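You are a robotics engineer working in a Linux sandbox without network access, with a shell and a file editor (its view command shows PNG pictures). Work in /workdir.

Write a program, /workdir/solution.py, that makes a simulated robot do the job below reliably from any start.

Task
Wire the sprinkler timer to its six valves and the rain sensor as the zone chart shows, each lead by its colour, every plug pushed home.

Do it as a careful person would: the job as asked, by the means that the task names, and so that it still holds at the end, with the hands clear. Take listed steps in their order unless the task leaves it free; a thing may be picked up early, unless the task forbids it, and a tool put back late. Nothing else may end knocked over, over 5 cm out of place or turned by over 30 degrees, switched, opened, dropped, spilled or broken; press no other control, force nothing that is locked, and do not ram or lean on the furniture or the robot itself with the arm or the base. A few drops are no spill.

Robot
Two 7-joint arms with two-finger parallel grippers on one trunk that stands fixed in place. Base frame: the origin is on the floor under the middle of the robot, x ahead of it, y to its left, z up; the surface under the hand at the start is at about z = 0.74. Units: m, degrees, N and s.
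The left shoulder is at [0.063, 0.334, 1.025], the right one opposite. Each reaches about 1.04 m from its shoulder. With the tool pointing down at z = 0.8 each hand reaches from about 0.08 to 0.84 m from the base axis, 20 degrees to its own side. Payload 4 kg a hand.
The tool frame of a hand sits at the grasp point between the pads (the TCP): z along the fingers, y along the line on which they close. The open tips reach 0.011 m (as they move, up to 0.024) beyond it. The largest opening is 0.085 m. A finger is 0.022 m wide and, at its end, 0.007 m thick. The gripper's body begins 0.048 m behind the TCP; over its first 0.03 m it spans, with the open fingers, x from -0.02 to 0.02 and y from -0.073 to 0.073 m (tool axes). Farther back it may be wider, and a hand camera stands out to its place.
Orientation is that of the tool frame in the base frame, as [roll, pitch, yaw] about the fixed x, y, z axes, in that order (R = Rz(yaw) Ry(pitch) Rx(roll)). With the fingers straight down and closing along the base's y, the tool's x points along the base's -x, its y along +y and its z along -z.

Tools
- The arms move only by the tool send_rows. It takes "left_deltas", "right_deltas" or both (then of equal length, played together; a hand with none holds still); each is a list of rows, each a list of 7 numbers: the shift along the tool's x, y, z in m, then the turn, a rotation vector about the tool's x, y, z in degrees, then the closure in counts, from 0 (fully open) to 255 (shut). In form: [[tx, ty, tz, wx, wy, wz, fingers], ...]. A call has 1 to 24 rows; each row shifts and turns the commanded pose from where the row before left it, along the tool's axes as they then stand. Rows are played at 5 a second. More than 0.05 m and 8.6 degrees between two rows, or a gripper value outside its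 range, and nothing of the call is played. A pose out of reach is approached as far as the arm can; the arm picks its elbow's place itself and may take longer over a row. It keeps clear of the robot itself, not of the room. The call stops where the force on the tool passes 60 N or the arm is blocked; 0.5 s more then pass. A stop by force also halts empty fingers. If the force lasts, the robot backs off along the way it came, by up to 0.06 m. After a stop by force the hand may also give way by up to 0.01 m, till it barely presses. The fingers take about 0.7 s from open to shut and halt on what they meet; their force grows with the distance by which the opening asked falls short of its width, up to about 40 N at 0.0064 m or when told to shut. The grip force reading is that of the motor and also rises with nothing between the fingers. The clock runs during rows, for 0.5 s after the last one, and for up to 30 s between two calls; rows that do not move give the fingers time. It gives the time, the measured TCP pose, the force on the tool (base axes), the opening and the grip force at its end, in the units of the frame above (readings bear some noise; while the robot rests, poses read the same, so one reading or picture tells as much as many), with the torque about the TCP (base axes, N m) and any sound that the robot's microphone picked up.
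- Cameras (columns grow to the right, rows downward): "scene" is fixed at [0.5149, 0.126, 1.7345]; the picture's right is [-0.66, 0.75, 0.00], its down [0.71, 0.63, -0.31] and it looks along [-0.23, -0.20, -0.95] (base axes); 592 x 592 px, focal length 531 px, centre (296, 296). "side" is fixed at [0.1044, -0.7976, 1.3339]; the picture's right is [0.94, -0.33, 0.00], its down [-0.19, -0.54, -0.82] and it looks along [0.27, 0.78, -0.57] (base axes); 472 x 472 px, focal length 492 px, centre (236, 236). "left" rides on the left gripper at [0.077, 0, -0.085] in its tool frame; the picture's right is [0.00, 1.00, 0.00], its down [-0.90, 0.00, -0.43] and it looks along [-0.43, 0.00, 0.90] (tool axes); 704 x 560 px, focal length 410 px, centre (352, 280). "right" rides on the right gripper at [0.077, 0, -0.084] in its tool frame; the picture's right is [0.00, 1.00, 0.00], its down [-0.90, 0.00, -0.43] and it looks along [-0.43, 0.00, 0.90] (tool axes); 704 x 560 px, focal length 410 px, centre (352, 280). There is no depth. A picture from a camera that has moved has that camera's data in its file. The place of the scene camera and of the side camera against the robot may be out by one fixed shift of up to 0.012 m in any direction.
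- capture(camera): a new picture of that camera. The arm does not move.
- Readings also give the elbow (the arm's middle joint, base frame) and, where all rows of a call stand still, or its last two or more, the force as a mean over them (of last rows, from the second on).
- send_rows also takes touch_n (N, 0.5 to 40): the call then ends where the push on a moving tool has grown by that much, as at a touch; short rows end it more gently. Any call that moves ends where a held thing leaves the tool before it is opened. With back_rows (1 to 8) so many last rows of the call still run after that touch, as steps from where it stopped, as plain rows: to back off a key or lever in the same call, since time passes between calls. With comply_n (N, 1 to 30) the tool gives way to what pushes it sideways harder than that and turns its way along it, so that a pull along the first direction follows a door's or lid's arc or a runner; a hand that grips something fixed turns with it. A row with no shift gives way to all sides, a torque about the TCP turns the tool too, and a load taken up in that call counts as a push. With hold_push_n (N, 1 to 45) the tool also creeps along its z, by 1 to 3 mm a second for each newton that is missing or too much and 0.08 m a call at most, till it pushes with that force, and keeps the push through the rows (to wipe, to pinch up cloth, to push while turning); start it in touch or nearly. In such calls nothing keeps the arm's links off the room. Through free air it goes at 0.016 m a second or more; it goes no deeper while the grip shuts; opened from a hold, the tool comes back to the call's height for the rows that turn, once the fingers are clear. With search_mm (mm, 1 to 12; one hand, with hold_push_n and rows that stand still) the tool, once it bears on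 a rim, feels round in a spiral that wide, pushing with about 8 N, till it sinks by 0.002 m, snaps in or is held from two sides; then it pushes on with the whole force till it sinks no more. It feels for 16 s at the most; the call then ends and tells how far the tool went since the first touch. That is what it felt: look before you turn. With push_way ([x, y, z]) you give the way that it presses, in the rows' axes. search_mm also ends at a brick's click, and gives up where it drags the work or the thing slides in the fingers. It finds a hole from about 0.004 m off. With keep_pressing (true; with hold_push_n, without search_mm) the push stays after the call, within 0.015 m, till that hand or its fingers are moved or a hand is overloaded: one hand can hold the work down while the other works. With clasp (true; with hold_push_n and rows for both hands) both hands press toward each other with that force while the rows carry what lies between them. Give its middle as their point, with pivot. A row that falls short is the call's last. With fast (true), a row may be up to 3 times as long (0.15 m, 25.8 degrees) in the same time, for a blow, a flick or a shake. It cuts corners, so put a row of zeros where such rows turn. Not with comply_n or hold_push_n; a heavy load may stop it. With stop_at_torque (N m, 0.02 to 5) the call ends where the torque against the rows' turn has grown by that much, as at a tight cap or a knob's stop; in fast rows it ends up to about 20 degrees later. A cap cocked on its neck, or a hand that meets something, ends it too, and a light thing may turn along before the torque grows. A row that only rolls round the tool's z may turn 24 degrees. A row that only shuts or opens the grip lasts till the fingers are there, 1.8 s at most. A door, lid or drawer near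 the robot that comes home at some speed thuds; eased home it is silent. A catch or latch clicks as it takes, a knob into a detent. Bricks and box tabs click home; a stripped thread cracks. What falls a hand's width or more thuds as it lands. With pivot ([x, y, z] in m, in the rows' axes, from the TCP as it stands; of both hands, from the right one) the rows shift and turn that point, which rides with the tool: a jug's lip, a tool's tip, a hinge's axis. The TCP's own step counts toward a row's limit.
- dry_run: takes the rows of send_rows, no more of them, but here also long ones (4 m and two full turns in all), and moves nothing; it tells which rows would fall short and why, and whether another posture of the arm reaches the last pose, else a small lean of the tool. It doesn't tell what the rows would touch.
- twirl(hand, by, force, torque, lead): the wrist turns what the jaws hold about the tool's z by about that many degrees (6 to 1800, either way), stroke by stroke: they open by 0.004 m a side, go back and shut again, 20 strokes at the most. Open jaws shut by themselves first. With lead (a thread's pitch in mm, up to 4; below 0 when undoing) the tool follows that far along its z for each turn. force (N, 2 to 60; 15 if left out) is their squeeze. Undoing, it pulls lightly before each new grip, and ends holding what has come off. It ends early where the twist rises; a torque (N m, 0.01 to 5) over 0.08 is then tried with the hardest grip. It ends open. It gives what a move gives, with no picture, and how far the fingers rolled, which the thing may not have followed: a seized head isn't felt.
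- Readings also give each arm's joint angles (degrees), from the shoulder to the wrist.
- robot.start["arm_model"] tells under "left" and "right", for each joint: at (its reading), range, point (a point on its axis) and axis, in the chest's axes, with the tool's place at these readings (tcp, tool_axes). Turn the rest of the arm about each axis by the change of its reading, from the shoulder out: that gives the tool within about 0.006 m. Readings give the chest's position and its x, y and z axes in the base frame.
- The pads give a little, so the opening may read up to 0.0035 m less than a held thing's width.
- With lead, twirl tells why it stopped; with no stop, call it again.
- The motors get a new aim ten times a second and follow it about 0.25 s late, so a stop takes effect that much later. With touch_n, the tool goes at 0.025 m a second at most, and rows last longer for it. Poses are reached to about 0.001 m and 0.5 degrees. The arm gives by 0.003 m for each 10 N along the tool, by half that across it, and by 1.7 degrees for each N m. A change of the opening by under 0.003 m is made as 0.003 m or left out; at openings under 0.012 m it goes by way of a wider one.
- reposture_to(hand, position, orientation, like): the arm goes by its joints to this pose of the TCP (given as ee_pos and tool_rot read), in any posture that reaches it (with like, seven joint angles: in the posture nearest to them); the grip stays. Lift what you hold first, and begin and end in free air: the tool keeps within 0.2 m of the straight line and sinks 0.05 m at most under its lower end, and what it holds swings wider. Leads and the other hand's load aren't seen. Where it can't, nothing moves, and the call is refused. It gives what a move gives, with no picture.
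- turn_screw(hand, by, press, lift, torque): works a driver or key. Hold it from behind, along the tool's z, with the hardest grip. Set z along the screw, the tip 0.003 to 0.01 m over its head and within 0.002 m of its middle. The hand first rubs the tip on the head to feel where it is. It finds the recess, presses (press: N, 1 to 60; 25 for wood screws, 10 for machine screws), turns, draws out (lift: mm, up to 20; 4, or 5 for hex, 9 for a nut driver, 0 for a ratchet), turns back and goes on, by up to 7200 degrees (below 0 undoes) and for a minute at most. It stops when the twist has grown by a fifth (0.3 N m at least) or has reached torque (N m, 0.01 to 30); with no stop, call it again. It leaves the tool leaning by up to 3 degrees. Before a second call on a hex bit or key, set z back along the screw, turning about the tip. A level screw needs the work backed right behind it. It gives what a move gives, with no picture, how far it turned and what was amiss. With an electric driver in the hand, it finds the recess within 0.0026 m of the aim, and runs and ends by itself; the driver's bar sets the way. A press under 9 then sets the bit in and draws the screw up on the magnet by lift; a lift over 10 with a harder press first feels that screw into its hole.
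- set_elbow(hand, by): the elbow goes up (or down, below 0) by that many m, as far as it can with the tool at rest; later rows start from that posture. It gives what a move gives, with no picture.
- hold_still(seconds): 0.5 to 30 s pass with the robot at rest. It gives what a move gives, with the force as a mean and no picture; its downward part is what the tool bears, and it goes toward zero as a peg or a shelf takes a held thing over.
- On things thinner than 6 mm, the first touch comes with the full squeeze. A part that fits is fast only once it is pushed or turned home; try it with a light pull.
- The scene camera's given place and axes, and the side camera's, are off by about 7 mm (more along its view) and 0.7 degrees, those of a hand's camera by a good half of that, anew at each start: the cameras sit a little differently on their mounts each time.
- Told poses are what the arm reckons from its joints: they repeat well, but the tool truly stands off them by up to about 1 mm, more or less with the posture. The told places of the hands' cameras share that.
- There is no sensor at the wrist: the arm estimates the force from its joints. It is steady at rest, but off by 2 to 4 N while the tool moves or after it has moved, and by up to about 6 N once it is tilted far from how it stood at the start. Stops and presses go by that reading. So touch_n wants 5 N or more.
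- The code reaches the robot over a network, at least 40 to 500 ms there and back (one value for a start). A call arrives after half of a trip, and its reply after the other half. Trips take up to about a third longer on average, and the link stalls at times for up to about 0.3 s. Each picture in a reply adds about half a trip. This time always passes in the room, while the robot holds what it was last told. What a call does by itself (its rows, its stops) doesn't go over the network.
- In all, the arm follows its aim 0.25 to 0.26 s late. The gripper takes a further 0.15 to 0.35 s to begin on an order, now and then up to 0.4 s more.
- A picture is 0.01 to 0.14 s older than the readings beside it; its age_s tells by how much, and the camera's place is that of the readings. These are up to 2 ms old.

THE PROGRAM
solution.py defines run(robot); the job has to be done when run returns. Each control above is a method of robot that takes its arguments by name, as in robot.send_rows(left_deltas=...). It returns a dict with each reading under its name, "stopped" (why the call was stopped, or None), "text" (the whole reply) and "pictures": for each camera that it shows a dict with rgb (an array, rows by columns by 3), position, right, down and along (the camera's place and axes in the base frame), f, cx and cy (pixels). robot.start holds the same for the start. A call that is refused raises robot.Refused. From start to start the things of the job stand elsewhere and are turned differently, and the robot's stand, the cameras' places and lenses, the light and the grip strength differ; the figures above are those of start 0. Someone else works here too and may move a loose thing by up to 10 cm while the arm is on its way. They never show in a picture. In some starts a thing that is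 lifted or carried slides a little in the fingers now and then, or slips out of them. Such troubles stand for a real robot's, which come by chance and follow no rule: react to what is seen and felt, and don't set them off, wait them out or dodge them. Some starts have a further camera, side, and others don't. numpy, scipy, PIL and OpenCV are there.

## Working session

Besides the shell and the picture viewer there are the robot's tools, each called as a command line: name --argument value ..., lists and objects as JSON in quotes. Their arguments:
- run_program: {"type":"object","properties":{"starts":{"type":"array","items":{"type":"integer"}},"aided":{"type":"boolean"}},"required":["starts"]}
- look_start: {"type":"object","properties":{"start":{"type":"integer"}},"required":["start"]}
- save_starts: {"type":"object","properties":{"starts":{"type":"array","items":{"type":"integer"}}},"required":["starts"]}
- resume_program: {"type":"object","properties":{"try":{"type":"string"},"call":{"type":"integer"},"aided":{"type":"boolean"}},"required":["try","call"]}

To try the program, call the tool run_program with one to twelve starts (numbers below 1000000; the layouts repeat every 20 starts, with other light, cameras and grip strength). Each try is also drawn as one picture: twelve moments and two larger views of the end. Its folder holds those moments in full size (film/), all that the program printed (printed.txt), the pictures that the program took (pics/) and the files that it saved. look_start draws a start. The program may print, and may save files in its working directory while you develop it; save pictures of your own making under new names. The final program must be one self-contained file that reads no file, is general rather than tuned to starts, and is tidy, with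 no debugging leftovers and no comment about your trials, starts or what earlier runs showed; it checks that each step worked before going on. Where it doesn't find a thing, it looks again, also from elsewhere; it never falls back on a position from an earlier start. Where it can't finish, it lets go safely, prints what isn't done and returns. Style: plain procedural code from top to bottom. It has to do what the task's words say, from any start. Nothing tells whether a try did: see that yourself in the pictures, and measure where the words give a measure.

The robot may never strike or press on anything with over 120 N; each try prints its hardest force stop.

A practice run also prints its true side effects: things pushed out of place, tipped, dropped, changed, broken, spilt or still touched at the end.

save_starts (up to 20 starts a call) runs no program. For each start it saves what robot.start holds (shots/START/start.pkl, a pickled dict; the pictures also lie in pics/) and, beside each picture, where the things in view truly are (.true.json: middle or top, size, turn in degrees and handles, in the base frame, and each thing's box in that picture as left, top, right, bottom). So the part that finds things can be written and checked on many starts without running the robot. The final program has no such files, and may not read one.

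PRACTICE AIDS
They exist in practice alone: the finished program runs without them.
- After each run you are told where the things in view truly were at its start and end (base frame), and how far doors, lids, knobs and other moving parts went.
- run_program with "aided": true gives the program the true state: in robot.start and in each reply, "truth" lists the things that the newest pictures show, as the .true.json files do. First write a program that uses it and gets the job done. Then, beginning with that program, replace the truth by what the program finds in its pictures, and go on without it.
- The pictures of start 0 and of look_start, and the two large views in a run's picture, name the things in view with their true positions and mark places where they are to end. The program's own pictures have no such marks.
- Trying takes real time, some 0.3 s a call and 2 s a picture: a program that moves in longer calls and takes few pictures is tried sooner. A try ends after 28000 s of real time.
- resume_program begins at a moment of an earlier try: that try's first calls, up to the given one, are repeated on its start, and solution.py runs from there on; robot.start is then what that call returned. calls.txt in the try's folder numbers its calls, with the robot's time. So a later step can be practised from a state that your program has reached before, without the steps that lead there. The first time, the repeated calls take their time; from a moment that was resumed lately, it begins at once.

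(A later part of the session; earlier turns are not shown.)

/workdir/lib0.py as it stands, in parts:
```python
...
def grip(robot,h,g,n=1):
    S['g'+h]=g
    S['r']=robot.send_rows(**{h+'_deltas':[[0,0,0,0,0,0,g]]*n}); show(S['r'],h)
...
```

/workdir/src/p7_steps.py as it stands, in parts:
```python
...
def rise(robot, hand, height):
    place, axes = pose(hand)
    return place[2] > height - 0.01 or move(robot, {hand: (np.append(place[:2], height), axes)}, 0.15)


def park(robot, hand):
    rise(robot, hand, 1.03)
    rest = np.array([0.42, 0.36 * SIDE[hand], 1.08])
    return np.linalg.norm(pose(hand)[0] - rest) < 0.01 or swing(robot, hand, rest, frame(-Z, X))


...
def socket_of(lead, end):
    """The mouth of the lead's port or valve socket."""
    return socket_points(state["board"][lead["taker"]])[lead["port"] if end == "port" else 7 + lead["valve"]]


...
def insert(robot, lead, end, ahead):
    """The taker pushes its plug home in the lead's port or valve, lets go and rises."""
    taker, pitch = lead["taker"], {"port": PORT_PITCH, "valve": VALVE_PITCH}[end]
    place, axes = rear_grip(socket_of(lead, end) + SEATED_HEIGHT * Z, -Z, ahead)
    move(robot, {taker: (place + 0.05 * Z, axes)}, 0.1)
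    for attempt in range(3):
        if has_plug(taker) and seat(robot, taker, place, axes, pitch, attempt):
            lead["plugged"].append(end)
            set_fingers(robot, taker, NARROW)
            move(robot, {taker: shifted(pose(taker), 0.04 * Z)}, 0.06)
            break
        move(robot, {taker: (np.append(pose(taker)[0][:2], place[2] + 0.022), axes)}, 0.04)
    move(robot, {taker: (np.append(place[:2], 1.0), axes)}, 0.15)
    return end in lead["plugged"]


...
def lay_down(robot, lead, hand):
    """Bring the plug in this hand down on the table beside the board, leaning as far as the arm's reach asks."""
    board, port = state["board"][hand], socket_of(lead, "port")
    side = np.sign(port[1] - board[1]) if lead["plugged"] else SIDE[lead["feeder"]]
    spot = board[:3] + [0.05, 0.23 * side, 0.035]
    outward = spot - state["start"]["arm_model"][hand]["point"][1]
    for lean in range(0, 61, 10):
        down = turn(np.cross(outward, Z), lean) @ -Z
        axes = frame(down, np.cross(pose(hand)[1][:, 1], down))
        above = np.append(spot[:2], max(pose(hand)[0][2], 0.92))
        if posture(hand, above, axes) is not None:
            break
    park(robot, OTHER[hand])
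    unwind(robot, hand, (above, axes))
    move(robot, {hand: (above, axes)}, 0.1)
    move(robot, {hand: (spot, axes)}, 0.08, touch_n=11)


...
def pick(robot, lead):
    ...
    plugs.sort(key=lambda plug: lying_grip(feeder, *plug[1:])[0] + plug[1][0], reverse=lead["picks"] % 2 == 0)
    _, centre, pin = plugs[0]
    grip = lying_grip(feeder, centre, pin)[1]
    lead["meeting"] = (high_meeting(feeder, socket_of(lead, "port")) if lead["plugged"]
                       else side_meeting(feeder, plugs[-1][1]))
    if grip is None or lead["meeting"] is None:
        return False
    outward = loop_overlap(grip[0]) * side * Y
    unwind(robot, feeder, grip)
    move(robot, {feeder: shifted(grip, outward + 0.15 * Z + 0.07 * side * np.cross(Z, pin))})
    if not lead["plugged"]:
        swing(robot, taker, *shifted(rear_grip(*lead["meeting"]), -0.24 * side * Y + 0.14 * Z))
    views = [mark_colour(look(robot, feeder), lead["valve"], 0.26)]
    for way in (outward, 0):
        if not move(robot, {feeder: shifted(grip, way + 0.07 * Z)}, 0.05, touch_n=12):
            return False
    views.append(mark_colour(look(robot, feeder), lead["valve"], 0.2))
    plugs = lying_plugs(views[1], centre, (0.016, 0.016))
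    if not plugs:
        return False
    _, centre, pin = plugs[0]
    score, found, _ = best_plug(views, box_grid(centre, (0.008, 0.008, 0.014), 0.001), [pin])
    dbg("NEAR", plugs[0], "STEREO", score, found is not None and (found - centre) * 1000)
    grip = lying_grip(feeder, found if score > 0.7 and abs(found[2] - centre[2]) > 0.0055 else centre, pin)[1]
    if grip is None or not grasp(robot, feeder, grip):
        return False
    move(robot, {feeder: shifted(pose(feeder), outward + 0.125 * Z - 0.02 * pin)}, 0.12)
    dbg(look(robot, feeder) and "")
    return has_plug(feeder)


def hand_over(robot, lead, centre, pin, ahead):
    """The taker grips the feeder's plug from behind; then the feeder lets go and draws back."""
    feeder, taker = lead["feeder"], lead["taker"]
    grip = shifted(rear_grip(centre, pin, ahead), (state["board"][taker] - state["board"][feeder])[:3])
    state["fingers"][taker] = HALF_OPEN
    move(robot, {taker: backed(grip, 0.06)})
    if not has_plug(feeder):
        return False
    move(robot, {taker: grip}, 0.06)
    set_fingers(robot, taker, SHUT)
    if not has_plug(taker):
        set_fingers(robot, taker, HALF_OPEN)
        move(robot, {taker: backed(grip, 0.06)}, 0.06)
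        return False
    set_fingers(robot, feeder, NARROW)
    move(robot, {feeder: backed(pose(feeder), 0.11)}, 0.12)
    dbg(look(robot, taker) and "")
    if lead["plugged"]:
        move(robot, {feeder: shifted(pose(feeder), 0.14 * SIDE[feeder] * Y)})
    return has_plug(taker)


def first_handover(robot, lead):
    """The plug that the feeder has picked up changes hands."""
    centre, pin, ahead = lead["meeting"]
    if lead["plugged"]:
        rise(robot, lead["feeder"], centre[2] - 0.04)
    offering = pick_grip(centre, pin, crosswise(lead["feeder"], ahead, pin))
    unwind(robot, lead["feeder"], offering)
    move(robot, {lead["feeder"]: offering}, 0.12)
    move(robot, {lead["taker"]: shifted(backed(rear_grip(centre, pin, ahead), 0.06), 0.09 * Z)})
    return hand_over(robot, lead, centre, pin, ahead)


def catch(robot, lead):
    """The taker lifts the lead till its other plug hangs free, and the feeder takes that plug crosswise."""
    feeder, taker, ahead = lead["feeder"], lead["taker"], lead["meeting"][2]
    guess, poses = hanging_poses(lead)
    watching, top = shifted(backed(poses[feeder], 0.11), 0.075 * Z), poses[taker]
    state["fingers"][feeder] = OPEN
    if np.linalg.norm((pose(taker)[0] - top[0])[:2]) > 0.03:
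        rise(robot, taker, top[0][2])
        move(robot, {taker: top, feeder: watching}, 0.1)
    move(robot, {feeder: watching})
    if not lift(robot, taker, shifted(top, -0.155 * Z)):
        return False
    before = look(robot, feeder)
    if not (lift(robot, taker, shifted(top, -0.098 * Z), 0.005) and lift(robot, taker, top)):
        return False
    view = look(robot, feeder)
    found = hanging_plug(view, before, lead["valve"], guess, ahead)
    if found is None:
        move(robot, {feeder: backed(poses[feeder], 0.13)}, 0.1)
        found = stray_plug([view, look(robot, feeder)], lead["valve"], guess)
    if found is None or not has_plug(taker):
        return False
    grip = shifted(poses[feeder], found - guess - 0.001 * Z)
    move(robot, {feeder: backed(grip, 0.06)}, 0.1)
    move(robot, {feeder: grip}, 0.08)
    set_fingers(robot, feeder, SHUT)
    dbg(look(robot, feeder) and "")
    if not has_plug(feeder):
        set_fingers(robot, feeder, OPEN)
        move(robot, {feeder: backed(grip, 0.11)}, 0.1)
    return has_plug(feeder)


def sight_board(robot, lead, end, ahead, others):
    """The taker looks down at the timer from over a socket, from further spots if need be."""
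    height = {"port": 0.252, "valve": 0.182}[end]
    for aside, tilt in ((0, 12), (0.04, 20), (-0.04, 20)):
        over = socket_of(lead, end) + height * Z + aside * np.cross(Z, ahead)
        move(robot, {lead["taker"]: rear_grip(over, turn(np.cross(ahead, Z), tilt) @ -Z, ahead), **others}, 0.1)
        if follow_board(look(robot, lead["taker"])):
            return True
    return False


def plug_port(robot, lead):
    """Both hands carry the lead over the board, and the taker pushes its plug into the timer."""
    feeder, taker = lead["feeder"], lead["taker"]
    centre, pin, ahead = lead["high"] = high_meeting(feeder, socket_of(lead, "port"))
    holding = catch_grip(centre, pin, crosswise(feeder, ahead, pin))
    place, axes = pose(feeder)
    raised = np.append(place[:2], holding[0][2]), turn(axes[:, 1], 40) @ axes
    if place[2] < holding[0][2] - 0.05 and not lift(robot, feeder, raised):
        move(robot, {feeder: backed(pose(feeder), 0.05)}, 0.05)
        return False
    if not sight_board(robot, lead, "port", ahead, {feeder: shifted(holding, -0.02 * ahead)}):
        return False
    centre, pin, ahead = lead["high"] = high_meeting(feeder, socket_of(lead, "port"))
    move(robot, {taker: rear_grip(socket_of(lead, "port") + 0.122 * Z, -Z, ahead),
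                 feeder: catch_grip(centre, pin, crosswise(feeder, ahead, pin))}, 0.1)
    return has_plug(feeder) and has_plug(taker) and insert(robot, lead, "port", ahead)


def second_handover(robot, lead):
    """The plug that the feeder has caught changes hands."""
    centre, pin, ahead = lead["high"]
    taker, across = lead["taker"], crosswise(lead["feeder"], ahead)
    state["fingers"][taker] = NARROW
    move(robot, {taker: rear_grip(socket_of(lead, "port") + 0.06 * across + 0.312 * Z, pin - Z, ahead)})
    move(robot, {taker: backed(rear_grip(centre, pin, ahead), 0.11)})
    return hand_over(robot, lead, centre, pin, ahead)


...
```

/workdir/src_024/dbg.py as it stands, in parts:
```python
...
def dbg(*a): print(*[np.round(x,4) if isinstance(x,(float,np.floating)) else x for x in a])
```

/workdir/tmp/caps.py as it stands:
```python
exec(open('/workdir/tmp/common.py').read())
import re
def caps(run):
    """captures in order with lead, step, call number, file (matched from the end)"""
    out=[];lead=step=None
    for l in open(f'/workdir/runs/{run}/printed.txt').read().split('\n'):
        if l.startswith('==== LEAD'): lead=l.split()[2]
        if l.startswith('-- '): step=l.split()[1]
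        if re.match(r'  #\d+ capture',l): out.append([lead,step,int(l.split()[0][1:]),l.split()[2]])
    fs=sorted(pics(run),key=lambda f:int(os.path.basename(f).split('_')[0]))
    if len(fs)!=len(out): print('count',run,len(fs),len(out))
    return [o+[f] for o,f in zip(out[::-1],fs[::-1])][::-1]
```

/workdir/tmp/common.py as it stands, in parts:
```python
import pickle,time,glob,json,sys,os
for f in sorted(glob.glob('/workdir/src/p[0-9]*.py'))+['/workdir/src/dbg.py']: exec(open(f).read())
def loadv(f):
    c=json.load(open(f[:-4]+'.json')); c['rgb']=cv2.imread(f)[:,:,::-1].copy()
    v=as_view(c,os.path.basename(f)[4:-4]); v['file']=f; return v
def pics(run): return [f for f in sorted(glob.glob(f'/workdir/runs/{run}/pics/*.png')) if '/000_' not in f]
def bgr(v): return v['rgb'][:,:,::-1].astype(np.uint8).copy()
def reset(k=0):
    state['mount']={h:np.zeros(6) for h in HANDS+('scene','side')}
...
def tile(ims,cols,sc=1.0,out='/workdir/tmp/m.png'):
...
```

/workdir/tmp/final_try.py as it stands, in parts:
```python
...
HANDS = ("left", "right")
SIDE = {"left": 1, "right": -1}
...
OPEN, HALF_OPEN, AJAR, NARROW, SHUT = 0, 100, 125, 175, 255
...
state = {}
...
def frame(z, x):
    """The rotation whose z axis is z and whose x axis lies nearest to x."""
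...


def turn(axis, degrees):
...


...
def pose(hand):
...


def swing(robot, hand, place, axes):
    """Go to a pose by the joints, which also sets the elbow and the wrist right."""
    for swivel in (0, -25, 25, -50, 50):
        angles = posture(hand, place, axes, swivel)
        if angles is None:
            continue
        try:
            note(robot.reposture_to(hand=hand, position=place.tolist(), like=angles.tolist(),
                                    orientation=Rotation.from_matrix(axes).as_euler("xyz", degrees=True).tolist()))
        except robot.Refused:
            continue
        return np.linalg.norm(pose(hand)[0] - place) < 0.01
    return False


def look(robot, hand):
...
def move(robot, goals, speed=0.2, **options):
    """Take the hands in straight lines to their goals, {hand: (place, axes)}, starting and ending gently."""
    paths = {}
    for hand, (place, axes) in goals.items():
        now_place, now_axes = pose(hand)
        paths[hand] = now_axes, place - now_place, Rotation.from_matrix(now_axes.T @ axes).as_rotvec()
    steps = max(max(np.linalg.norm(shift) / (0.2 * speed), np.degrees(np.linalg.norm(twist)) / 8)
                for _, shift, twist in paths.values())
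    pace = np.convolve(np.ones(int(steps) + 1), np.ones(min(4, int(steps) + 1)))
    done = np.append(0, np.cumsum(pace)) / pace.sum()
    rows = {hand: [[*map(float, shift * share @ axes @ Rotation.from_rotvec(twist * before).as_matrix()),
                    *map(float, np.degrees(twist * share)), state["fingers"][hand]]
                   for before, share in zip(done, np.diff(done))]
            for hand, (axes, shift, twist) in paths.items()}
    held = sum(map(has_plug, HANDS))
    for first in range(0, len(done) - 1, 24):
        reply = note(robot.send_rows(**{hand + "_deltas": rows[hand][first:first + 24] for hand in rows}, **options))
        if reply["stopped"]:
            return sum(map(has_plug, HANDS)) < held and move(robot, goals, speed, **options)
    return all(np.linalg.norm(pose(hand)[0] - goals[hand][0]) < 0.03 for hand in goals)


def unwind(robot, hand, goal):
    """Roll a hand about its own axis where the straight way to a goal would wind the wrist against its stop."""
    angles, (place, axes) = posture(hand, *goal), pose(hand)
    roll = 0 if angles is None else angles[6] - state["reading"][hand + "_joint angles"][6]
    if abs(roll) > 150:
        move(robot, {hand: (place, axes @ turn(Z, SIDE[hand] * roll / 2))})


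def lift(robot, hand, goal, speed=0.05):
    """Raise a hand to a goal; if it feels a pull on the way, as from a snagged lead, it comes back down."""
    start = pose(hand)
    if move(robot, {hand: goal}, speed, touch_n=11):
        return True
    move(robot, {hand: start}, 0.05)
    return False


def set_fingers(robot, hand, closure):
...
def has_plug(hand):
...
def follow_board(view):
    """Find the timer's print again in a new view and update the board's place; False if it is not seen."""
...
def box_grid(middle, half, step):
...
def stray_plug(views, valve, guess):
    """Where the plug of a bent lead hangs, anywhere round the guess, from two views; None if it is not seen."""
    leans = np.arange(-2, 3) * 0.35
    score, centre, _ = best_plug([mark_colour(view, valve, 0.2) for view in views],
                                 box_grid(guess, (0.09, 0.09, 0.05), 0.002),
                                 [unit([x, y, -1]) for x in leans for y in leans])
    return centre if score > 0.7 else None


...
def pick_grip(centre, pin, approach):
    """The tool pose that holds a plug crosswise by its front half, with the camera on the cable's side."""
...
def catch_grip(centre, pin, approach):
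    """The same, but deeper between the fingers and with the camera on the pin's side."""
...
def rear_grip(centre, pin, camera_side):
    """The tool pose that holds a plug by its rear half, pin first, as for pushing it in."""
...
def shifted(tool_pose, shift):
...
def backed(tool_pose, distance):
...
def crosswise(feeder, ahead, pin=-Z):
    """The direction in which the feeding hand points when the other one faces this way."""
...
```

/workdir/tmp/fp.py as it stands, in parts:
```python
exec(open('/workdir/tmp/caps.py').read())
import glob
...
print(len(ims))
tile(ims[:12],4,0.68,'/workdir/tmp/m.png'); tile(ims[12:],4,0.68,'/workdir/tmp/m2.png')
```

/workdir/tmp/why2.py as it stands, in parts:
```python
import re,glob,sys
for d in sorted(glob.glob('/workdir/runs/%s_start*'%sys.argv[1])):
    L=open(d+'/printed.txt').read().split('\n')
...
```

```bash
cd /workdir; cl(){ sed -E "s/'stops so far[^']*',? ?//; s/\[\]$//" | cut -c1-${1:-260}; }; echo START11; sed -n '100,142p' runs/026_start11/printed.txt | cl 230; echo START1; sed -n '345,366p' runs/026_start1/printed.txt | cl 230;  echo START6; sed -n '636,653p' runs/026_start6/printed.txt | cl 230
```

```text
START11
-- pick
  #79 217.2 send l [0.6062, -0.2814, 1.1864] [-180, -55, -15] F [-2.9, -0.9, 1.6] w 0.0267 q [57, 49, -16, 30, 55, 66, -55] 
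  #80 219.4 send l [0.5584, -0.2692, 1.2218] [180, -55, -15] F [-3.3, -1.1, 1.7] w 0.0267 q [60, 43, -15, 36, 56, 69, -58] 
  #81 223.5 repo l [0.4199, 0.36, 1.0799] [180, 0, 0] F [-0.1, 0.0, 0.6] w 0.0267 q [-6, 7, -1, 93, 0, 80, 5] 
  #82 225.8 send r [0.5381, -0.3806, 1.0005] [-76, 90, -1] F [1.2, 3.7, -1.1] w 0.0853 q [-54, 59, -22, 88, -57, 91, -39] 
  #83 229.6 repo r [0.479, -0.3355, 1.0004] [-180, 0, -90] F [2.7, 0.4, -1.1] w 0.0853 q [-1, 18, 0, 94, 0, 68, -89] 
  #84 231.4 send r [0.4791, -0.3356, 1.0002] [180, 0, -90] F [2.8, 0.4, -1.2] w 0.0272 q [-1, 18, 0, 94, 0, 68, -89] 
  #85 capture right
        T [] INHAND 
PLUGS [(np.float64(0.806375138435172), array([ 0.5995, -0.2605,  0.7555]), array([ 0.8387, -0.5446,  0.    ])), (np.float64(0.7906918993405944), array([ 0.5935, -0.2855,  0.7555]), array([0.9976, 0.0698, 0.    ]))]
MEET 15 [ 0.653  -0.2711  0.895 ] [-0.0045  0.005   0.1395] 0
  #86 236.9 send r [0.4794, -0.3359, 1.0003] [180, 0, 38] F [0.7, 2.4, -0.4] w 0.0272 q [-18, 19, -23, 94, 8, 69, 31] 
  #87 241.8 send r [0.6121, -0.3543, 0.9231] [180, 0, 172] F [2.4, 2.3, 0.2] w 0.0267 q [-26, 48, -48, 73, 35, 75, 150] 
  #88 247.9 repo l [0.6361, -0.0264, 1.047] [180, -55, -15] F [-2.6, -1.1, 1.3] w 0.0267 q [41, 26, 0, 99, 81, 21, -96] 
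  #89 capture right
        T [] INHAND 
  #90 253.5 send r [0.6075, -0.284, 0.8441] [180, 0, 172] F [1.2, 1.3, -1.2] w 0.0272 q [-19, 52, -46, 79, 39, 65, 139] 
  #91 254.5 send r [0.6082, -0.2848, 0.8443] [180, 0, 172] F [1.2, 1.5, -1.0] w 0.0272 q [-19, 52, -46, 79, 39, 65, 139] 
  #92 capture right
        T [] INHAND 
NEAR (np.float64(0.8682868060426646), array([ 0.5935, -0.2825,  0.7555]), array([0.9848, 0.1736, 0.    ])) STEREO 0.9697 [ 1.  0. -4.]
  #93 258.3 send r [0.6074, -0.2795, 0.792] [180, 0, 178] F [2.1, 2.0, 0.6] w 0.0267 q [-18, 57, -45, 82, 43, 59, 142] 
  #94 260.5 send r [0.6075, -0.2797, 0.777] [180, 0, 178] F [1.8, 2.8, 4.1] w 0.0272 q [-18, 58, -44, 82, 44, 57, 142] 
  #95 262.0 send r [0.6077, -0.2807, 0.7748] [-180, 0, 178] F [2.8, 1.0, 1.8] w 0.0132 q [-18, 58, -43, 83, 45, 57, 140] 
  #96 264.6 send r [0.5883, -0.2841, 0.8988] [180, 0, 178] F [1.7, 1.0, -0.9] w 0.0132 q [-21, 47, -50, 80, 37, 69, 146] 
  #97 capture right
        T [] INHAND 

-- first_handover
  #98 270.3 send r [0.5888, -0.2841, 0.8987] [180, 0, 26] F [0.3, 1.1, 0.0] w 0.0132 q [-2, 38, -12, 81, 9, 61, 14] 
  #99 275.1 send r [0.6587, -0.2919, 0.8868] [90, -35, 165] F [1.8, 4.2, 1.6] w 0.0132 q [-55, 113, -102, 71, 27, 62, 142] 
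  #100 278.4 send l [0.5897, -0.254, 1.0318] [-180, -55, -15] F [-1.8, -0.4, 2.2] w 0.0267 q [58, 45, -7, 66, 66, 45, -86] 
  #101 280.1 send l [0.5884, -0.2527, 0.9407] [180, -55, -15] F [-2.5, -1.3, 1.3] w 0.0519 q [60, 51, -2, 72, 76, 39, -102] 
  #102 283.3 send l [0.6345, -0.2659, 0.9068] [180, -55, -15] F [-2.2, -1.4, 1.3] w 0.0519 q [57, 58, -2, 63, 74, 37, -97] 
  #103 285.0 send l [0.6363, -0.2623, 0.9071] [-179, -55, -15] F [-2.1, 2.6, 2.4] w 0.014 q [57, 58, -2, 63, 74, 38, -97] 
  #104 286.4 send r [0.6587, -0.2923, 0.887] [90, -35, 165] F [0.4, 3.6, 1.3] w 0.0267 q [-55, 113, -102, 71, 27, 62, 142] 
  #105 288.7 send r [0.6296, -0.3982, 0.8872] [90, -35, 165] F [3.0, 5.2, 0.0] w 0.0267 q [-62, 111, -102, 63, 24, 76, 145] 
  #106 capture left
        T [] INHAND 

-- catch
  #107 291.8 send r [0.6031, -0.3846, 0.9121] [90, 17, 165] F [2.7, 2.0, 0.9] w 0.0848 q [-57, 124, -133, 72, 52, 84, 175] ['right hand out of reach, approached as far as the arm can: row 9 (row 9: joint 2, 7 at its end (1 is at t
  #108 298.6 send l [0.6367, -0.2675, 1.0316] [-180, -55, -15] F [-2.8, -0.4, -0.1] w 0.0132 q [54, 51, -10, 54, 63, 47, -77] 
START1
  #240 647.5 send r [0.3708, -0.3779, 0.9246] [-180, 0, 107] F [1.2, -1.0, 1.0] w 0.0267 q [4, 10, 15, 121, -3, 50, 120] 
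  #241 654.3 repo l [0.4351, -0.1092, 1.0469] [180, -55, -35] F [3.4, -2.6, -0.3] w 0.0267 q [56, 14, -5, 117, 100, 22, -115] 
  #242 capture right
        T [] INHAND 
  #243 659.6 send r [0.4375, -0.3572, 0.8446] [-180, 0, 107] F [0.2, -0.7, 0.4] w 0.0267 q [6, 26, 14, 116, -9, 38, 121] 
  #244 660.4 send r [0.4379, -0.356, 0.8446] [-180, 0, 107] F [0.4, -1.2, 0.2] w 0.0267 q [6, 26, 14, 116, -9, 38, 120] 
  #245 capture right
        T [] INHAND 
NEAR (np.float64(0.8354697675654412), array([ 0.4302, -0.3465,  0.7558]), array([ 0.682 , -0.7314,  0.    ])) STEREO 0.7604 [0. 1. 1.]
  #246 663.8 send r [0.4394, -0.3564, 0.7919] [180, 0, 133] F [1.2, -1.3, 1.8] w 0.0267 q [-1, 33, 5, 118, -6, 29, 143] 
  #247 665.4 send r [0.4394, -0.3571, 0.774] [180, 0, 133] F [1.4, -0.3, 2.6] w 0.0267 q [-2, 36, 4, 119, -6, 26, 144] 
  #248 666.6 send r [0.4396, -0.3574, 0.774] [180, 0, 133] F [1.0, -0.4, 1.1] w 0.0127 q [-1, 35, 4, 119, -6, 26, 143] 
  #249 669.0 send r [0.4259, -0.3422, 0.8997] [180, 0, 133] F [1.9, 0.1, -1.3] w 0.0127 q [3, 19, 7, 114, -3, 47, 138] 
  #250 capture right
        T [] INHAND 

-- first_handover
  #251 673.8 send r [0.4258, -0.3427, 0.8995] [180, 0, 2] F [0.4, 0.0, 1.7] w 0.0127 q [27, 21, 38, 115, -17, 49, 23] 
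  #252 677.9 send r [0.435, -0.3581, 0.8943] [167, -36, 39] F [0.6, 0.5, -0.4] w 0.0127 q [-47, 16, -27, 145, -121, 19, 175] ['right hand out of reach, approached as far as the arm can: row 9 (row 9: joint 4, 7 at its end (1 is at
  #253 680.4 send l [0.3996, -0.3122, 1.0302] [180, -55, -35] F [3.8, 18.9, -1.4] w 0.0248 q [69, 36, -9, 85, 77, 38, -96] 
  #254 682.1 send l [0.3914, -0.325, 0.9853] [170, -56, -28] F [1.7, 1.1, -0.4] w 0.052 q [71, 39, -4, 90, 93, 30, -118] ['stopped in row 5 (right hand): the arm was blocked (hand on the other arm); the commanded pose is now the m
  #255 684.7 send l [0.4164, -0.3528, 0.9884] [167, -58, -28] F [2.8, -0.3, 10.8] w 0.052 q [70, 42, -3, 86, 99, 26, -122] ['stopped in row 11 (right hand): the force on the tool passed its limit at 62 N (the readings are from aft
START6
  #503 894.9 send r [0.3958, -0.2424, 0.7735] [180, 0, 150] F [-0.7, 0.1, 3.4] w 0.014 q [-3, 36, -24, 124, 33, 25, 103] 
  #504 897.7 send r [0.379, -0.2325, 0.8982] [180, 0, 150] F [0.5, -0.8, -0.9] w 0.014 q [-15, 20, -40, 119, 17, 46, 115] 
  #505 capture right
        T [] INHAND 

-- first_handover
  #506 903.2 send r [0.3787, -0.2324, 0.8975] [-180, 0, 30] F [0.6, -1.3, -0.1] w 0.014 q [8, 16, -11, 119, 4, 45, 8] 
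  #507 906.1 send r [0.4111, -0.2573, 0.8937] [165, -35, 63] F [0.0, -0.4, 1.8] w 0.014 q [-62, 29, -66, 145, -13, -7, 77] ['right hand out of reach, approached as far as the arm can: row 8 (row 8: joint 4 at its end (1 is at the 
  #508 908.9 send l [0.4061, -0.2341, 1.0409] [-179, -55, -20] F [2.0, 38.0, 15.1] w 0.0224 q [71, 33, -11, 88, 74, 54, -105] 
  #509 910.5 send l [0.4118, -0.2213, 1.0419] [-177, -56, -19] F [-0.8, 39.8, 15.2] w 0.048 q [71, 33, -11, 90, 75, 56, -106] ['left hand out of reach, approached as far as the arm can: row 1 (row 1: the arm would meet the other a
  #510 911.9 send l [0.4118, -0.2211, 1.0414] [-177, -56, -20] F [0.1, 40.7, 16.0] w 0.0484 q [71, 33, -11, 90, 76, 55, -106] ['left hand out of reach, approached as far as the arm can: row 2 (row 2: the arm would meet the other a
  #511 913.8 send l [0.4034, -0.2406, 1.0372] [-180, -55, -20] F [1.5, 27.0, 13.7] w 0.0 q [71, 34, -11, 88, 75, 54, -105] 
  #512 916.0 send l [0.4109, -0.238, 1.0419] [179, -56, -18] F [8.0, 27.7, 17.3] w 0.0536 q [70, 33, -11, 88, 75, 52, -106] 
  #513 917.4 send l [0.4098, -0.2345, 1.0463] [176, -55, -17] F [-0.9, 46.0, 27.6] w 0.0536 q [69, 32, -11, 90, 75, 50, -106] ['left hand out of reach, approached as far as the arm can: row 2 (row 2: the arm would meet the other a
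FAILED first_handover
-- first_handover
  #514 920.2 send r [0.4035, -0.2339, 0.9104] [-151, -34, -1] F [-3.8, -0.6, -5.1] w 0.014 q [-70, 41, -81, 147, -45, -13, 60] ['stopped in row 10 (left hand): the force on the tool passed its limit at 67 N (the readings are from 
  #515 921.6 send r [0.4053, -0.2348, 0.9119] [-151, -35, -1] F [-2.9, 3.2, -2.5] w 0.014 q [-70, 41, -81, 147, -45, -13, 60] ['right hand out of reach, approached as far as the arm can: row 2 (row 2: joint 4 at its end (1 is at t
```

```bash
cd /workdir; python - <<'E'
import re,glob,collections
C=collections.Counter(); ex={}
for d in sorted(glob.glob('/workdir/runs/02[34]_start*')):
    step='survey';k=0
    for l in open(d+'/printed.txt'):
        if l.startswith('-- '): step=l.split()[1];k=0
        if l.startswith('  #'):
            k+=1
            for key in ('out of reach','stopped in','leant'):
                if key in l:
                    m=l[l.index(key):][:95]; m2=re.sub(r'[\d.]+','N',m)[:75]
                    C[step,m2]+=1; ex.setdefault((step,m2),[]).append((d[-7:],k,re.findall(r'short by[^\']*',l)[:1]))
for k,v in sorted(C.items()): print(v,k,ex[k][:5])
E
```

```text
1 ('catch', 'stopped in row N (right hand): the arm was blocked (hand on something outsi') [('tart109', 8, [])]
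9 ('pick', 'out of reach, approached as far as the arm can: row N (row N: joint N at it') [('tart116', 6, ['short by 0.003 m and 6.0']), ('tart116', 8, ['short by 0.01 m and 1.0 ']), ('tart116', 10, ['short by 0.007 m and 0.0']), ('tart116', 11, ['short by 0.018 m and 0.0']), ('tart116', 2, ['short by 0.003 m and 8.0'])]
1 ('pick', 'stopped in row N (left hand): the force on the tool changed by as much as w') [('tart124', 13, [])]
1 ('pick', 'stopped in row N (left hand): the force on the tool passed its limit at N N') [('tart109', 9, [])]
4 ('pick', 'stopped in row N (right hand): the force on the tool changed by as much as ') [('tart114', 12, []), ('tart116', 4, []), ('tart121', 13, []), ('tart138', 13, [])]
```

```bash
cd /workdir; cat > tmp/why3.py <<'E'
exec(open('/workdir/tmp/caps.py').read())
ims=[]
for d in sorted(glob.glob('/workdir/runs/%s_start*'%sys.argv[1])):
    run=os.path.basename(d)
    cs={c[2]:c[4] for c in caps(run)}
    L=open(d+'/printed.txt').read().split('\n')
    lead=None;blk=[];prev=None
    for l in L:
        if l.startswith('==== LEAD'): lead=l.split()[2:]
        if l.startswith('-- '): 
            first = l!=prev; prev=l; blk=[]
        blk.append(l)
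        if l.startswith('FAILED catch') and first and not any('INJECT' in b for b in blk):
            dg=[b[:70] for b in blk if b.startswith(('DANGLE','STRAY'))]
            dg=[b.split()[1][:4]+' '+re.findall(r'\[[^\]]*\]?',b)[1 if b[0]=='D' else 0] if '[' in b else b for b in dg]
            mv=[b for b in blk if b.startswith('  #') and ' w ' in b]
            w=[b.split(' w ')[1].split()[0] for b in mv[-3:]]
            st=[re.search(r"(stopped in|out of reach).{50}",b).group(0) for b in mv if re.search(r"(stopped in|out of reach).{50}",b)]
            T=[re.sub(r'\s+','',b)[:120] for b in blk if b.strip().startswith('T [')]
            print(len(ims),run[9:],lead,dg,w,st[:1])
            c=[int(b.split()[0][1:]) for b in blk if re.match(r'  #\d+ capture',b)]
            if len(c)>1 and c[1] in cs:
                im=np.hstack([cv2.imread(cs[c[1]])[:,100:604],cv2.imread(cs[c[-1]])[:,100:604]]); cv2.putText(im,str(len(ims)),(5,40),0,1.5,(0,0,255),3); ims.append(im)
tile(ims[:16],4,0.48,'/workdir/tmp/m.png')
E
python tmp/why3.py 026 | cut -c1-230
```

```text
0 0 ['red', 'G4'] ['0.96 [-2.  0. -6.]'] ['0.0', '0.0851', '0.0851'] ['out of reach, approached as far as the arm can: row 9 (row 9: ']
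1 1 ['purple', 'F2'] ['0.99 [-4. -0. -3.]'] ['0.0', '0.0853', '0.0853'] ['out of reach, approached as far as the arm can: row 9 (row 9: ']
2 1 ['purple', 'F2'] ['0.96 [-3.  0. -5.]'] ['0.0', '0.0848', '0.0848'] ['out of reach, approached as far as the arm can: row 10 (row 10']
3 10 ['blue', 'F4'] ['0.47 [-18.   0.  24.]', '0.70 [0.485  0.1424 0.934 ]'] ['0.0', '0.0851', '0.0851'] ['out of reach, approached as far as the arm can: row 9 (row 9: ']
4 11 ['purple', 'F2b'] ['0.89 [44. -0. 27.]'] ['0.0', '0.0853', '0.0853'] ['out of reach, approached as far as the arm can: row 9 (row 9: ']
5 11 ['purple', 'F2b'] ['0.59 [ 3.  0. 16.]', '0.87 [ 0.5413 -0.2456  0.9   ]'] ['0.0048', '0.0853', '0.0853'] []
6 11 ['red', 'G4'] ['0.99 [ 0.  0. -7.]'] ['0.0', '0.0853', '0.0853'] ['stopped in row 9 (left hand): the arm was blocked (upper arm']
7 11 ['red', 'G4'] ['0.88 [26.  0. 15.]'] ['0.0', '0.0848', '0.0848'] ['out of reach, approached as far as the arm can: row 9 (row 9: ']
8 12 ['purple', 'F2'] ['0.97 [-3. -0. -4.]'] ['0.0', '0.0849', '0.0849'] ['out of reach, approached as far as the arm can: row 9 (row 9: ']
9 14 ['blue', 'F4'] ['0.49 [ 11.   0. -12.]', '0.90 [0.625  0.1784 0.904 ]'] ['0.0187', '0.085', '0.085'] []
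10 14 ['blue', 'F4'] ['0.58 [-40.  -0.  11.]', '0.53 [0.5337 0.3175 0.934 ]'] ['0.013', '0.013', '0.0853'] []
11 14 ['blue', 'F4'] ['0.59 [-41.   0. -29.]', '0.69 [0.473  0.1934 0.934 ]'] ['0.013', '0.013', '0.0853'] []
12 16 ['red', 'F1'] ['0.99 [ 1. -0. -1.]'] ['0.0', '0.085', '0.085'] ['out of reach, approached as far as the arm can: row 10 (row 10']
13 16 ['red', 'F1'] ['0.59 [-4.  0. -1.]', '0.94 [0.5278 0.2812 0.882 ]'] ['0.0', '0.085', '0.085'] ['out of reach, approached as far as the arm can: row 9 (row 9: ']
14 16 ['red', 'F1'] ['0.52 [50. -0. 25.]', '0.83 [0.5665 0.273  0.912 ]'] ['0.0', '0.085', '0.085'] ['out of reach, approached as far as the arm can: row 9 (row 9: ']
15 2 ['blue', 'F1'] ['0.99 [-5. -0.  1.]'] ['0.0', '0.0848', '0.0848'] ['out of reach, approached as far as the arm can: row 9 (row 9: ']
16 2 ['red', 'F2b'] ['0.92 [47.  0. 20.]'] ['0.0', '0.0851', '0.0851'] []
17 2 ['red', 'F2b'] ['0.54 [ 7. -0. 15.]', '0.69 [0.4357 0.0706 0.9   ]'] ['0.0132', '0.0132', '0.0851'] []
18 4 ['blue', 'F2'] ['0.63 [ 8.  0. -2.]', '0.96 [0.4823 0.1897 0.88  ]'] ['0.0', '0.0849', '0.0849'] ['out of reach, approached as far as the arm can: row 9 (row 9: ']
19 4 ['red', 'F4'] ['0.31 [ 50.   0. -21.]', '0.51 [0.4757 0.2628 0.9   ]'] ['0.0129', '0.0129', '0.0852'] []
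20 6 ['purple', 'F4'] ['0.58 [-16.   0.  15.]', '0.61 [ 0.4605 -0.2698  0.932 ]'] ['0.0128', '0.0128', '0.0852'] []
21 6 ['purple', 'F4'] ['0.48 [ -3.  -0. -30.]', '0.56 [ 0.4895 -0.2578  0.934 ]'] ['0.0132', '0.0128', '0.0852'] []
22 7 ['blue', 'G4'] ['0.86 [-9.  0.  2.]'] ['0.0', '0.0848', '0.0848'] ['out of reach, approached as far as the arm can: row 9 (row 9: ']
23 7 ['blue', 'G4'] ['0.44 [-32.   0.   7.]', '0.91 [0.5052 0.1999 0.918 ]'] ['0.0', '0.0848', '0.0848'] ['out of reach, approached as far as the arm can: row 10 (row 10']
24 7 ['red', 'F2'] ['0.99 [-8.  0. -4.]'] ['0.0', '0.0852', '0.0852'] ['out of reach, approached as far as the arm can: row 9 (row 9: ']
25 7 ['red', 'F2'] ['DANGLE 0 None None', '0.83 [0.565  0.1739 0.934 ]'] ['0.0', '0.0852', '0.0852'] ['out of reach, approached as far as the arm can: row 9 (row 9: ']
26 8 ['purple', 'G4'] ['0.99 [-4.  0. -8.]'] ['0.0', '0.0852', '0.0852'] ['out of reach, approached as far as the arm can: row 9 (row 9: ']
27 8 ['purple', 'G4'] ['0.77 [-6.  0.  6.]'] ['0.0', '0.0852', '0.0852'] ['out of reach, approached as far as the arm can: row 9 (row 9: ']
28 8 ['purple', 'G4'] ['0.65 [14. -0.  8.]', '0.97 [ 0.5052 -0.2377  0.894 ]'] ['0.0', '0.0852', '0.0852'] ['out of reach, approached as far as the arm can: row 9 (row 9: ']
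29 8 ['blue', 'F2b'] ['0.57 [ 2. -0.  7.]', '0.97 [0.5817 0.2519 0.89  ]'] ['0.0', '0.0852', '0.0852'] ['out of reach, approached as far as the arm can: row 9 (row 9: ']
```

View /workdir/tmp/m.png

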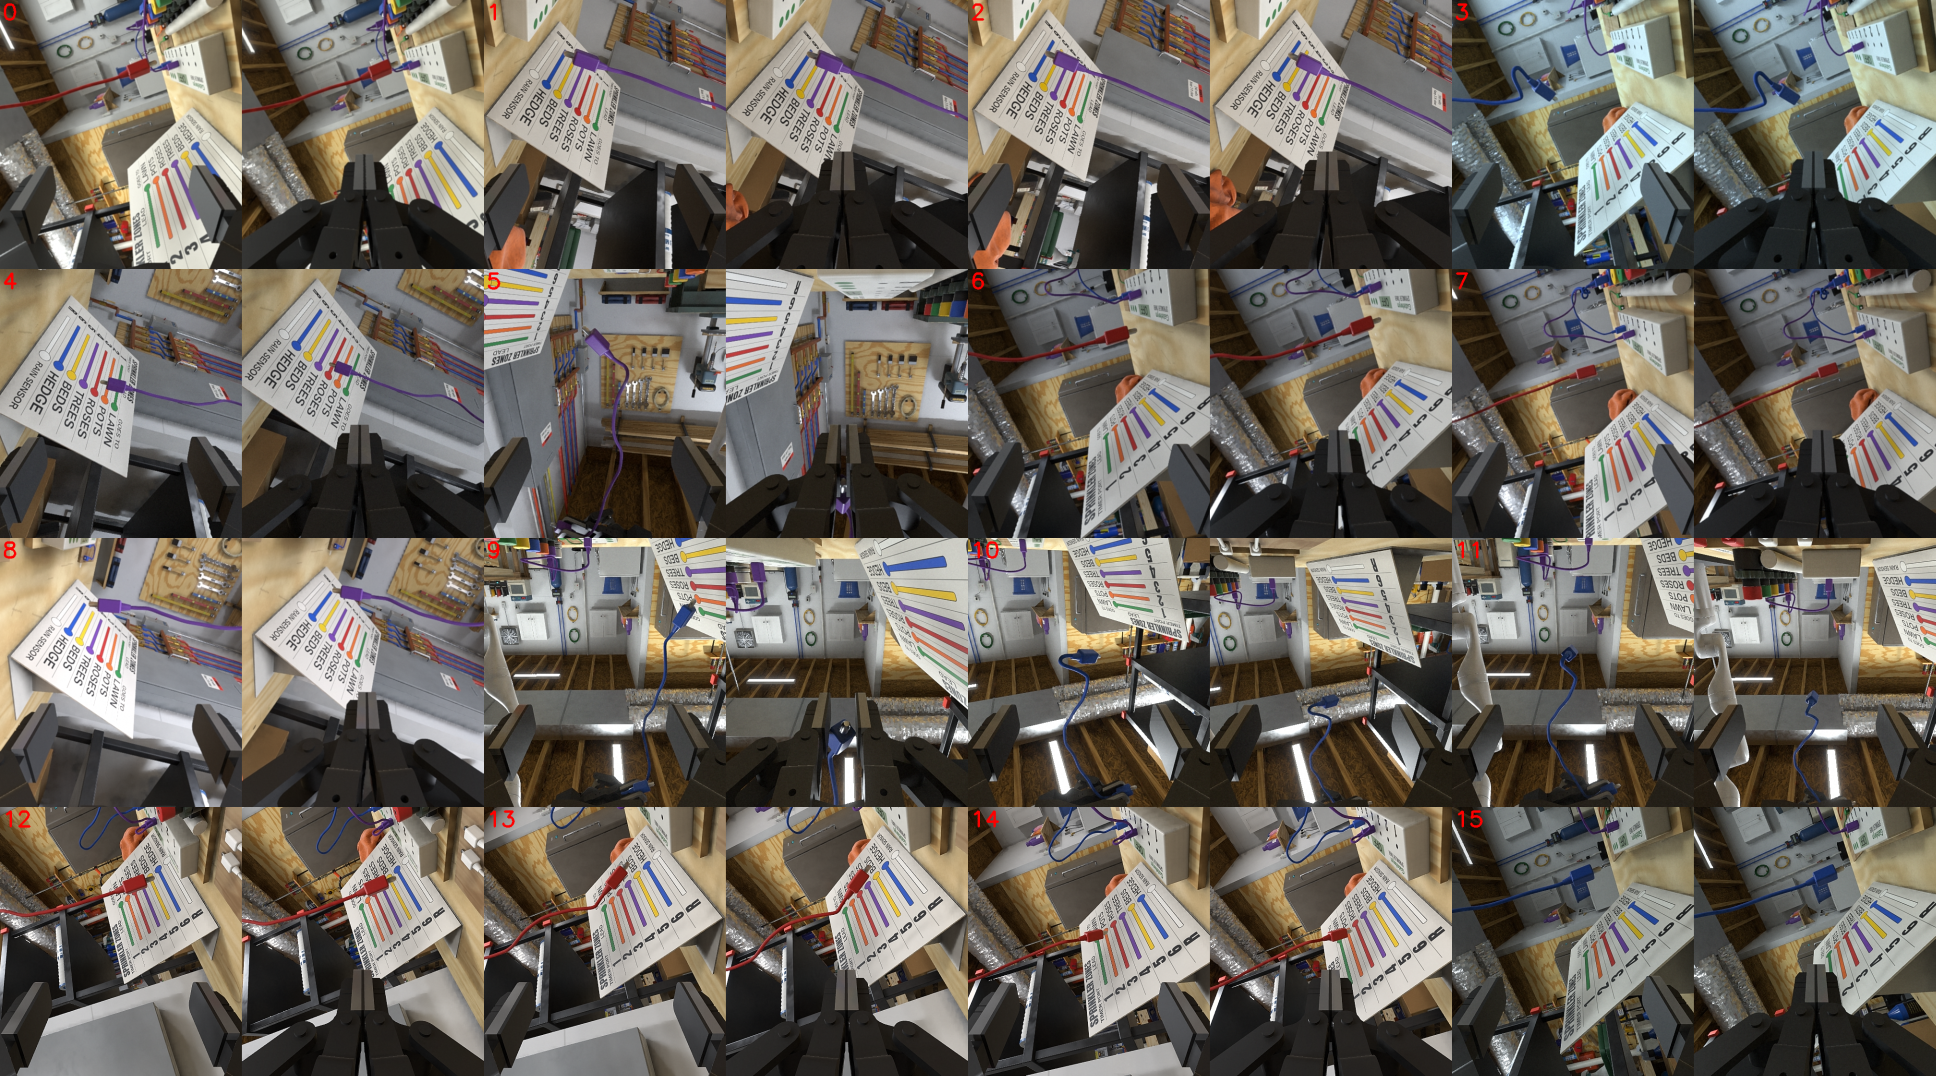

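```bash
cd /workdir; cp -r src src_026; python - <<'E'
def sub(f,a,b):
    s=open(f).read(); assert s.count(a)==1,(f,a,s.count(a)); open(f,'w').write(s.replace(a,b))
f='src/p1_arm.py'
s=open(f).read(); i=s.index('def unwind'); j=s.index('def lift(')
open(f,'w').write(s[:i]+'''def roll(robot, hand, axes):
    """Make a wide turn of a hand on the spot by the joints, which keeps the elbow up and the wrist off its stop."""
    return angle_to(hand, axes) < 40 or swing(robot, hand, pose(hand)[0], axes)


'''+s[j:])
sub(f,'''def swing(robot''','''def angle_to(hand, axes):
    return np.degrees(Rotation.from_matrix(pose(hand)[1].T @ axes).magnitude())


def arrived(hand, place, axes):
    return np.linalg.norm(pose(hand)[0] - place) < 0.015 and angle_to(hand, axes) < 8


def swing(robot''')
sub(f,'''        return np.linalg.norm(pose(hand)[0] - place) < 0.01
''','''        return arrived(hand, place, axes)
''')
sub(f,'''    return all(np.linalg.norm(pose(hand)[0] - goals[hand][0]) < 0.03 for hand in goals)
''','''    return all(arrived(hand, *goals[hand]) for hand in goals)
''')
sub('src/p5_plug.py','box_grid(guess, (0.09, 0.09, 0.05), 0.002)','box_grid(guess + 0.03 * Z, (0.09, 0.09, 0.045), 0.002)')
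f='src/p7_steps.py'
sub(f,'''    rest = np.array([0.42, 0.36 * SIDE[hand], 1.08])
    return np.linalg.norm(pose(hand)[0] - rest) < 0.01 or swing(robot, hand, rest, frame(-Z, X))
''','''    rest = np.array([0.42, 0.36 * SIDE[hand], 1.08]), frame(-Z, X)
    return arrived(hand, *rest) or swing(robot, hand, *rest)
''')
sub(f,'''    move(robot, {taker: (place + 0.05 * Z, axes)}, 0.1)
    for attempt''','''    if not move(robot, {taker: (place + 0.05 * Z, axes)}, 0.1):
        return False
    for attempt''')
sub(f,'''        axes = frame(down, np.cross(pose(hand)[1][:, 1], down))
''','''        axes = frame(down, SIDE[hand] * Y if hand == lead["feeder"] else X)
''')
sub(f,'''    unwind(robot, hand, (above, axes))
    move(robot, {hand: (above, axes)}, 0.1)
    move(robot, {hand: (spot, axes)}, 0.08, touch_n=11)
''','''    move(robot, {hand: (above, axes)}, 0.1)
    move(robot, {hand: (spot, axes)}, 0.08, touch_n=11)
''')
sub(f,'''    unwind(robot, feeder, grip)
    move(robot, {feeder: shifted(grip, outward + 0.15 * Z + 0.07 * side * np.cross(Z, pin))})
''','''    aside = shifted(grip, outward + 0.15 * Z + 0.07 * side * np.cross(Z, pin))
    if not (roll(robot, feeder, grip[1]) and move(robot, {feeder: aside})):
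        return False
''')
sub(f,'''    dbg(look(robot, feeder) and "")
    return has_plug(feeder)


def hand_over''','''    dbg(look(robot, feeder) and "")
    return roll(robot, feeder, frame(-Z, side * Y)) and has_plug(feeder)


def hand_over''')
sub(f,'''    move(robot, {taker: backed(grip, 0.06)})
    if not has_plug(feeder):
        return False
    move(robot, {taker: grip}, 0.06)
    set_fingers''','''    if not (move(robot, {taker: backed(grip, 0.06)}) and has_plug(feeder) and move(robot, {taker: grip}, 0.06)):
        return False
    set_fingers''')
sub(f,'''    offering = pick_grip(centre, pin, crosswise(lead["feeder"], ahead, pin))
    unwind(robot, lead["feeder"], offering)
    move(robot, {lead["feeder"]: offering}, 0.12)
    move(robot, {lead["taker"]: shifted(backed(rear_grip(centre, pin, ahead), 0.06), 0.09 * Z)})
    return hand_over(robot, lead, centre, pin, ahead)
''','''    return (move(robot, {lead["feeder"]: pick_grip(centre, pin, crosswise(lead["feeder"], ahead, pin))}, 0.12)
            and move(robot, {lead["taker"]: shifted(backed(rear_grip(centre, pin, ahead), 0.06), 0.09 * Z)})
            and hand_over(robot, lead, centre, pin, ahead))
''')
sub(f,'''        rise(robot, taker, top[0][2])
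        move(robot, {taker: top, feeder: watching}, 0.1)
    move(robot, {feeder: watching})
    if not lift(robot, taker, shifted(top, -0.155 * Z)):
        return False
''','''        if not (rise(robot, taker, top[0][2]) and move(robot, {taker: top, feeder: watching}, 0.1)):
            return False
    if not (move(robot, {feeder: watching}) and lift(robot, taker, shifted(top, -0.155 * Z))):
        return False
''')
sub(f,'''    move(robot, {feeder: backed(grip, 0.06)}, 0.1)
    move(robot, {feeder: grip}, 0.08)
    set_fingers(robot, feeder, SHUT)
''','''    if move(robot, {feeder: backed(grip, 0.06)}, 0.1) and move(robot, {feeder: grip}, 0.08):
        set_fingers(robot, feeder, SHUT)
''')
sub(f,'''        move(robot, {lead["taker"]: rear_grip(over, turn(np.cross(ahead, Z), tilt) @ -Z, ahead), **others}, 0.1)
        if follow_board(look(robot, lead["taker"])):
''','''        goals = {lead["taker"]: rear_grip(over, turn(np.cross(ahead, Z), tilt) @ -Z, ahead), **others}
        if move(robot, goals, 0.1) and follow_board(look(robot, lead["taker"])):
''')
sub(f,'''    move(robot, {taker: rear_grip(socket_of(lead, "port") + 0.122 * Z, -Z, ahead),
                 feeder: catch_grip(centre, pin, crosswise(feeder, ahead, pin))}, 0.1)
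    return has_plug(feeder) and has_plug(taker) and insert(robot, lead, "port", ahead)
''','''    goals = {taker: rear_grip(socket_of(lead, "port") + 0.122 * Z, -Z, ahead),
             feeder: catch_grip(centre, pin, crosswise(feeder, ahead, pin))}
    return move(robot, goals, 0.1) and all(map(has_plug, HANDS)) and insert(robot, lead, "port", ahead)
''')
sub(f,'''    taker, across = lead["taker"], crosswise(lead["feeder"], ahead)
    state["fingers"][taker] = NARROW
    move(robot, {taker: rear_grip(socket_of(lead, "port") + 0.06 * across + 0.312 * Z, pin - Z, ahead)})
    move(robot, {taker: backed(rear_grip(centre, pin, ahead), 0.11)})
    return hand_over(robot, lead, centre, pin, ahead)
''','''    feeder, taker = lead["feeder"], lead["taker"]
    clear = socket_of(lead, "port") + 0.06 * crosswise(feeder, ahead) + 0.312 * Z
    state["fingers"][taker] = NARROW
    return (arrived(feeder, *catch_grip(centre, pin, crosswise(feeder, ahead, pin)))
            and move(robot, {taker: rear_grip(clear, pin - Z, ahead)})
            and move(robot, {taker: backed(rear_grip(centre, pin, ahead), 0.11)})
            and hand_over(robot, lead, centre, pin, ahead))
''')
E
python final.py tmp/final_try.py; grep -n unwind src/*.py; sed -n '/^def grasp/,/^def hand_over/p' tmp/final_try.py; grep -h "^FOLLOW" runs/024*/printed.txt | awk '{print $2}' | sort -n | head -3
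```

```text
1091 lines
def grasp(robot, hand, grip):
    """Come down round a lying plug and shut on it; a finger that lands on another lead first brushes it aside."""
    over = shifted(grip, 0.018 * Z)
    if not move(robot, {hand: over}, 0.05, touch_n=12):
        return False
    for _ in range(3):
        move(robot, {hand: grip}, 0.03, touch_n=14)
        if pose(hand)[0][2] < grip[0][2] + 0.0095:
            break
        set_fingers(robot, hand, AJAR)
        move(robot, {hand: over}, 0.05)
        set_fingers(robot, hand, NARROW)
    set_fingers(robot, hand, SHUT)
    if not has_plug(hand):
        set_fingers(robot, hand, NARROW)
    return has_plug(hand)


def pick(robot, lead):
    """The feeder finds the lead and lifts a plug crosswise, coming and going on the outer side of any loop."""
    let_go(robot, lead)
    plugs = find_lead(robot, lead)
    lead["picks"] += 1
    if not plugs:
        return False
    feeder, taker, side = lead["feeder"], lead["taker"], SIDE[lead["feeder"]]
    plugs.sort(key=lambda plug: lying_grip(feeder, *plug[1:])[0] + plug[1][0], reverse=lead["picks"] % 2 == 0)
    _, centre, pin = plugs[0]
    grip = lying_grip(feeder, centre, pin)[1]
    lead["meeting"] = (high_meeting(feeder, socket_of(lead, "port")) if lead["plugged"]
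                       else side_meeting(feeder, plugs[-1][1]))
    if grip is None or lead["meeting"] is None:
        return False
    outward = loop_overlap(grip[0]) * side * Y
    aside = shifted(grip, outward + 0.15 * Z + 0.07 * side * np.cross(Z, pin))
    if not (roll(robot, feeder, grip[1]) and move(robot, {feeder: aside})):
        return False
    if not lead["plugged"]:
        swing(robot, taker, *shifted(rear_grip(*lead["meeting"]), -0.24 * side * Y + 0.14 * Z))
    views = [mark_colour(look(robot, feeder), lead["valve"], 0.26)]
    for way in (outward, 0):
        if not move(robot, {feeder: shifted(grip, way + 0.07 * Z)}, 0.05, touch_n=12):
            return False
    views.append(mark_colour(look(robot, feeder), lead["valve"], 0.2))
    plugs = lying_plugs(views[1], centre, (0.016, 0.016))
    if not plugs:
        return False
    _, centre, pin = plugs[0]
    score, found, _ = best_plug(views, box_grid(centre, (0.008, 0.008, 0.014), 0.001), [pin])
    grip = lying_grip(feeder, found if score > 0.7 and abs(found[2] - centre[2]) > 0.0055 else centre, pin)[1]
    if grip is None or not grasp(robot, feeder, grip):
        return False
    move(robot, {feeder: shifted(pose(feeder), outward + 0.125 * Z - 0.02 * pin)}, 0.12)
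    return roll(robot, feeder, frame(-Z, side * Y)) and has_plug(feeder)


def hand_over(robot, lead, centre, pin, ahead):
0.4235
0.4372
0.4432
```

```bash
cd /workdir; python - <<'E'
def sub(f,a,b):
    s=open(f).read(); assert s.count(a)==1,(f,a,s.count(a)); open(f,'w').write(s.replace(a,b))
sub('src/p7_steps.py','''    if not move(robot, {hand: over}, 0.05, touch_n=12):
''','''    if not (roll(robot, hand, grip[1]) and move(robot, {hand: over}, 0.05, touch_n=12)):
''')
E
python final.py solution.py; python -m py_compile solution.py; cp solution.py keep/final_027.py; cp -r src src_027
```

```text
1091 lines
```

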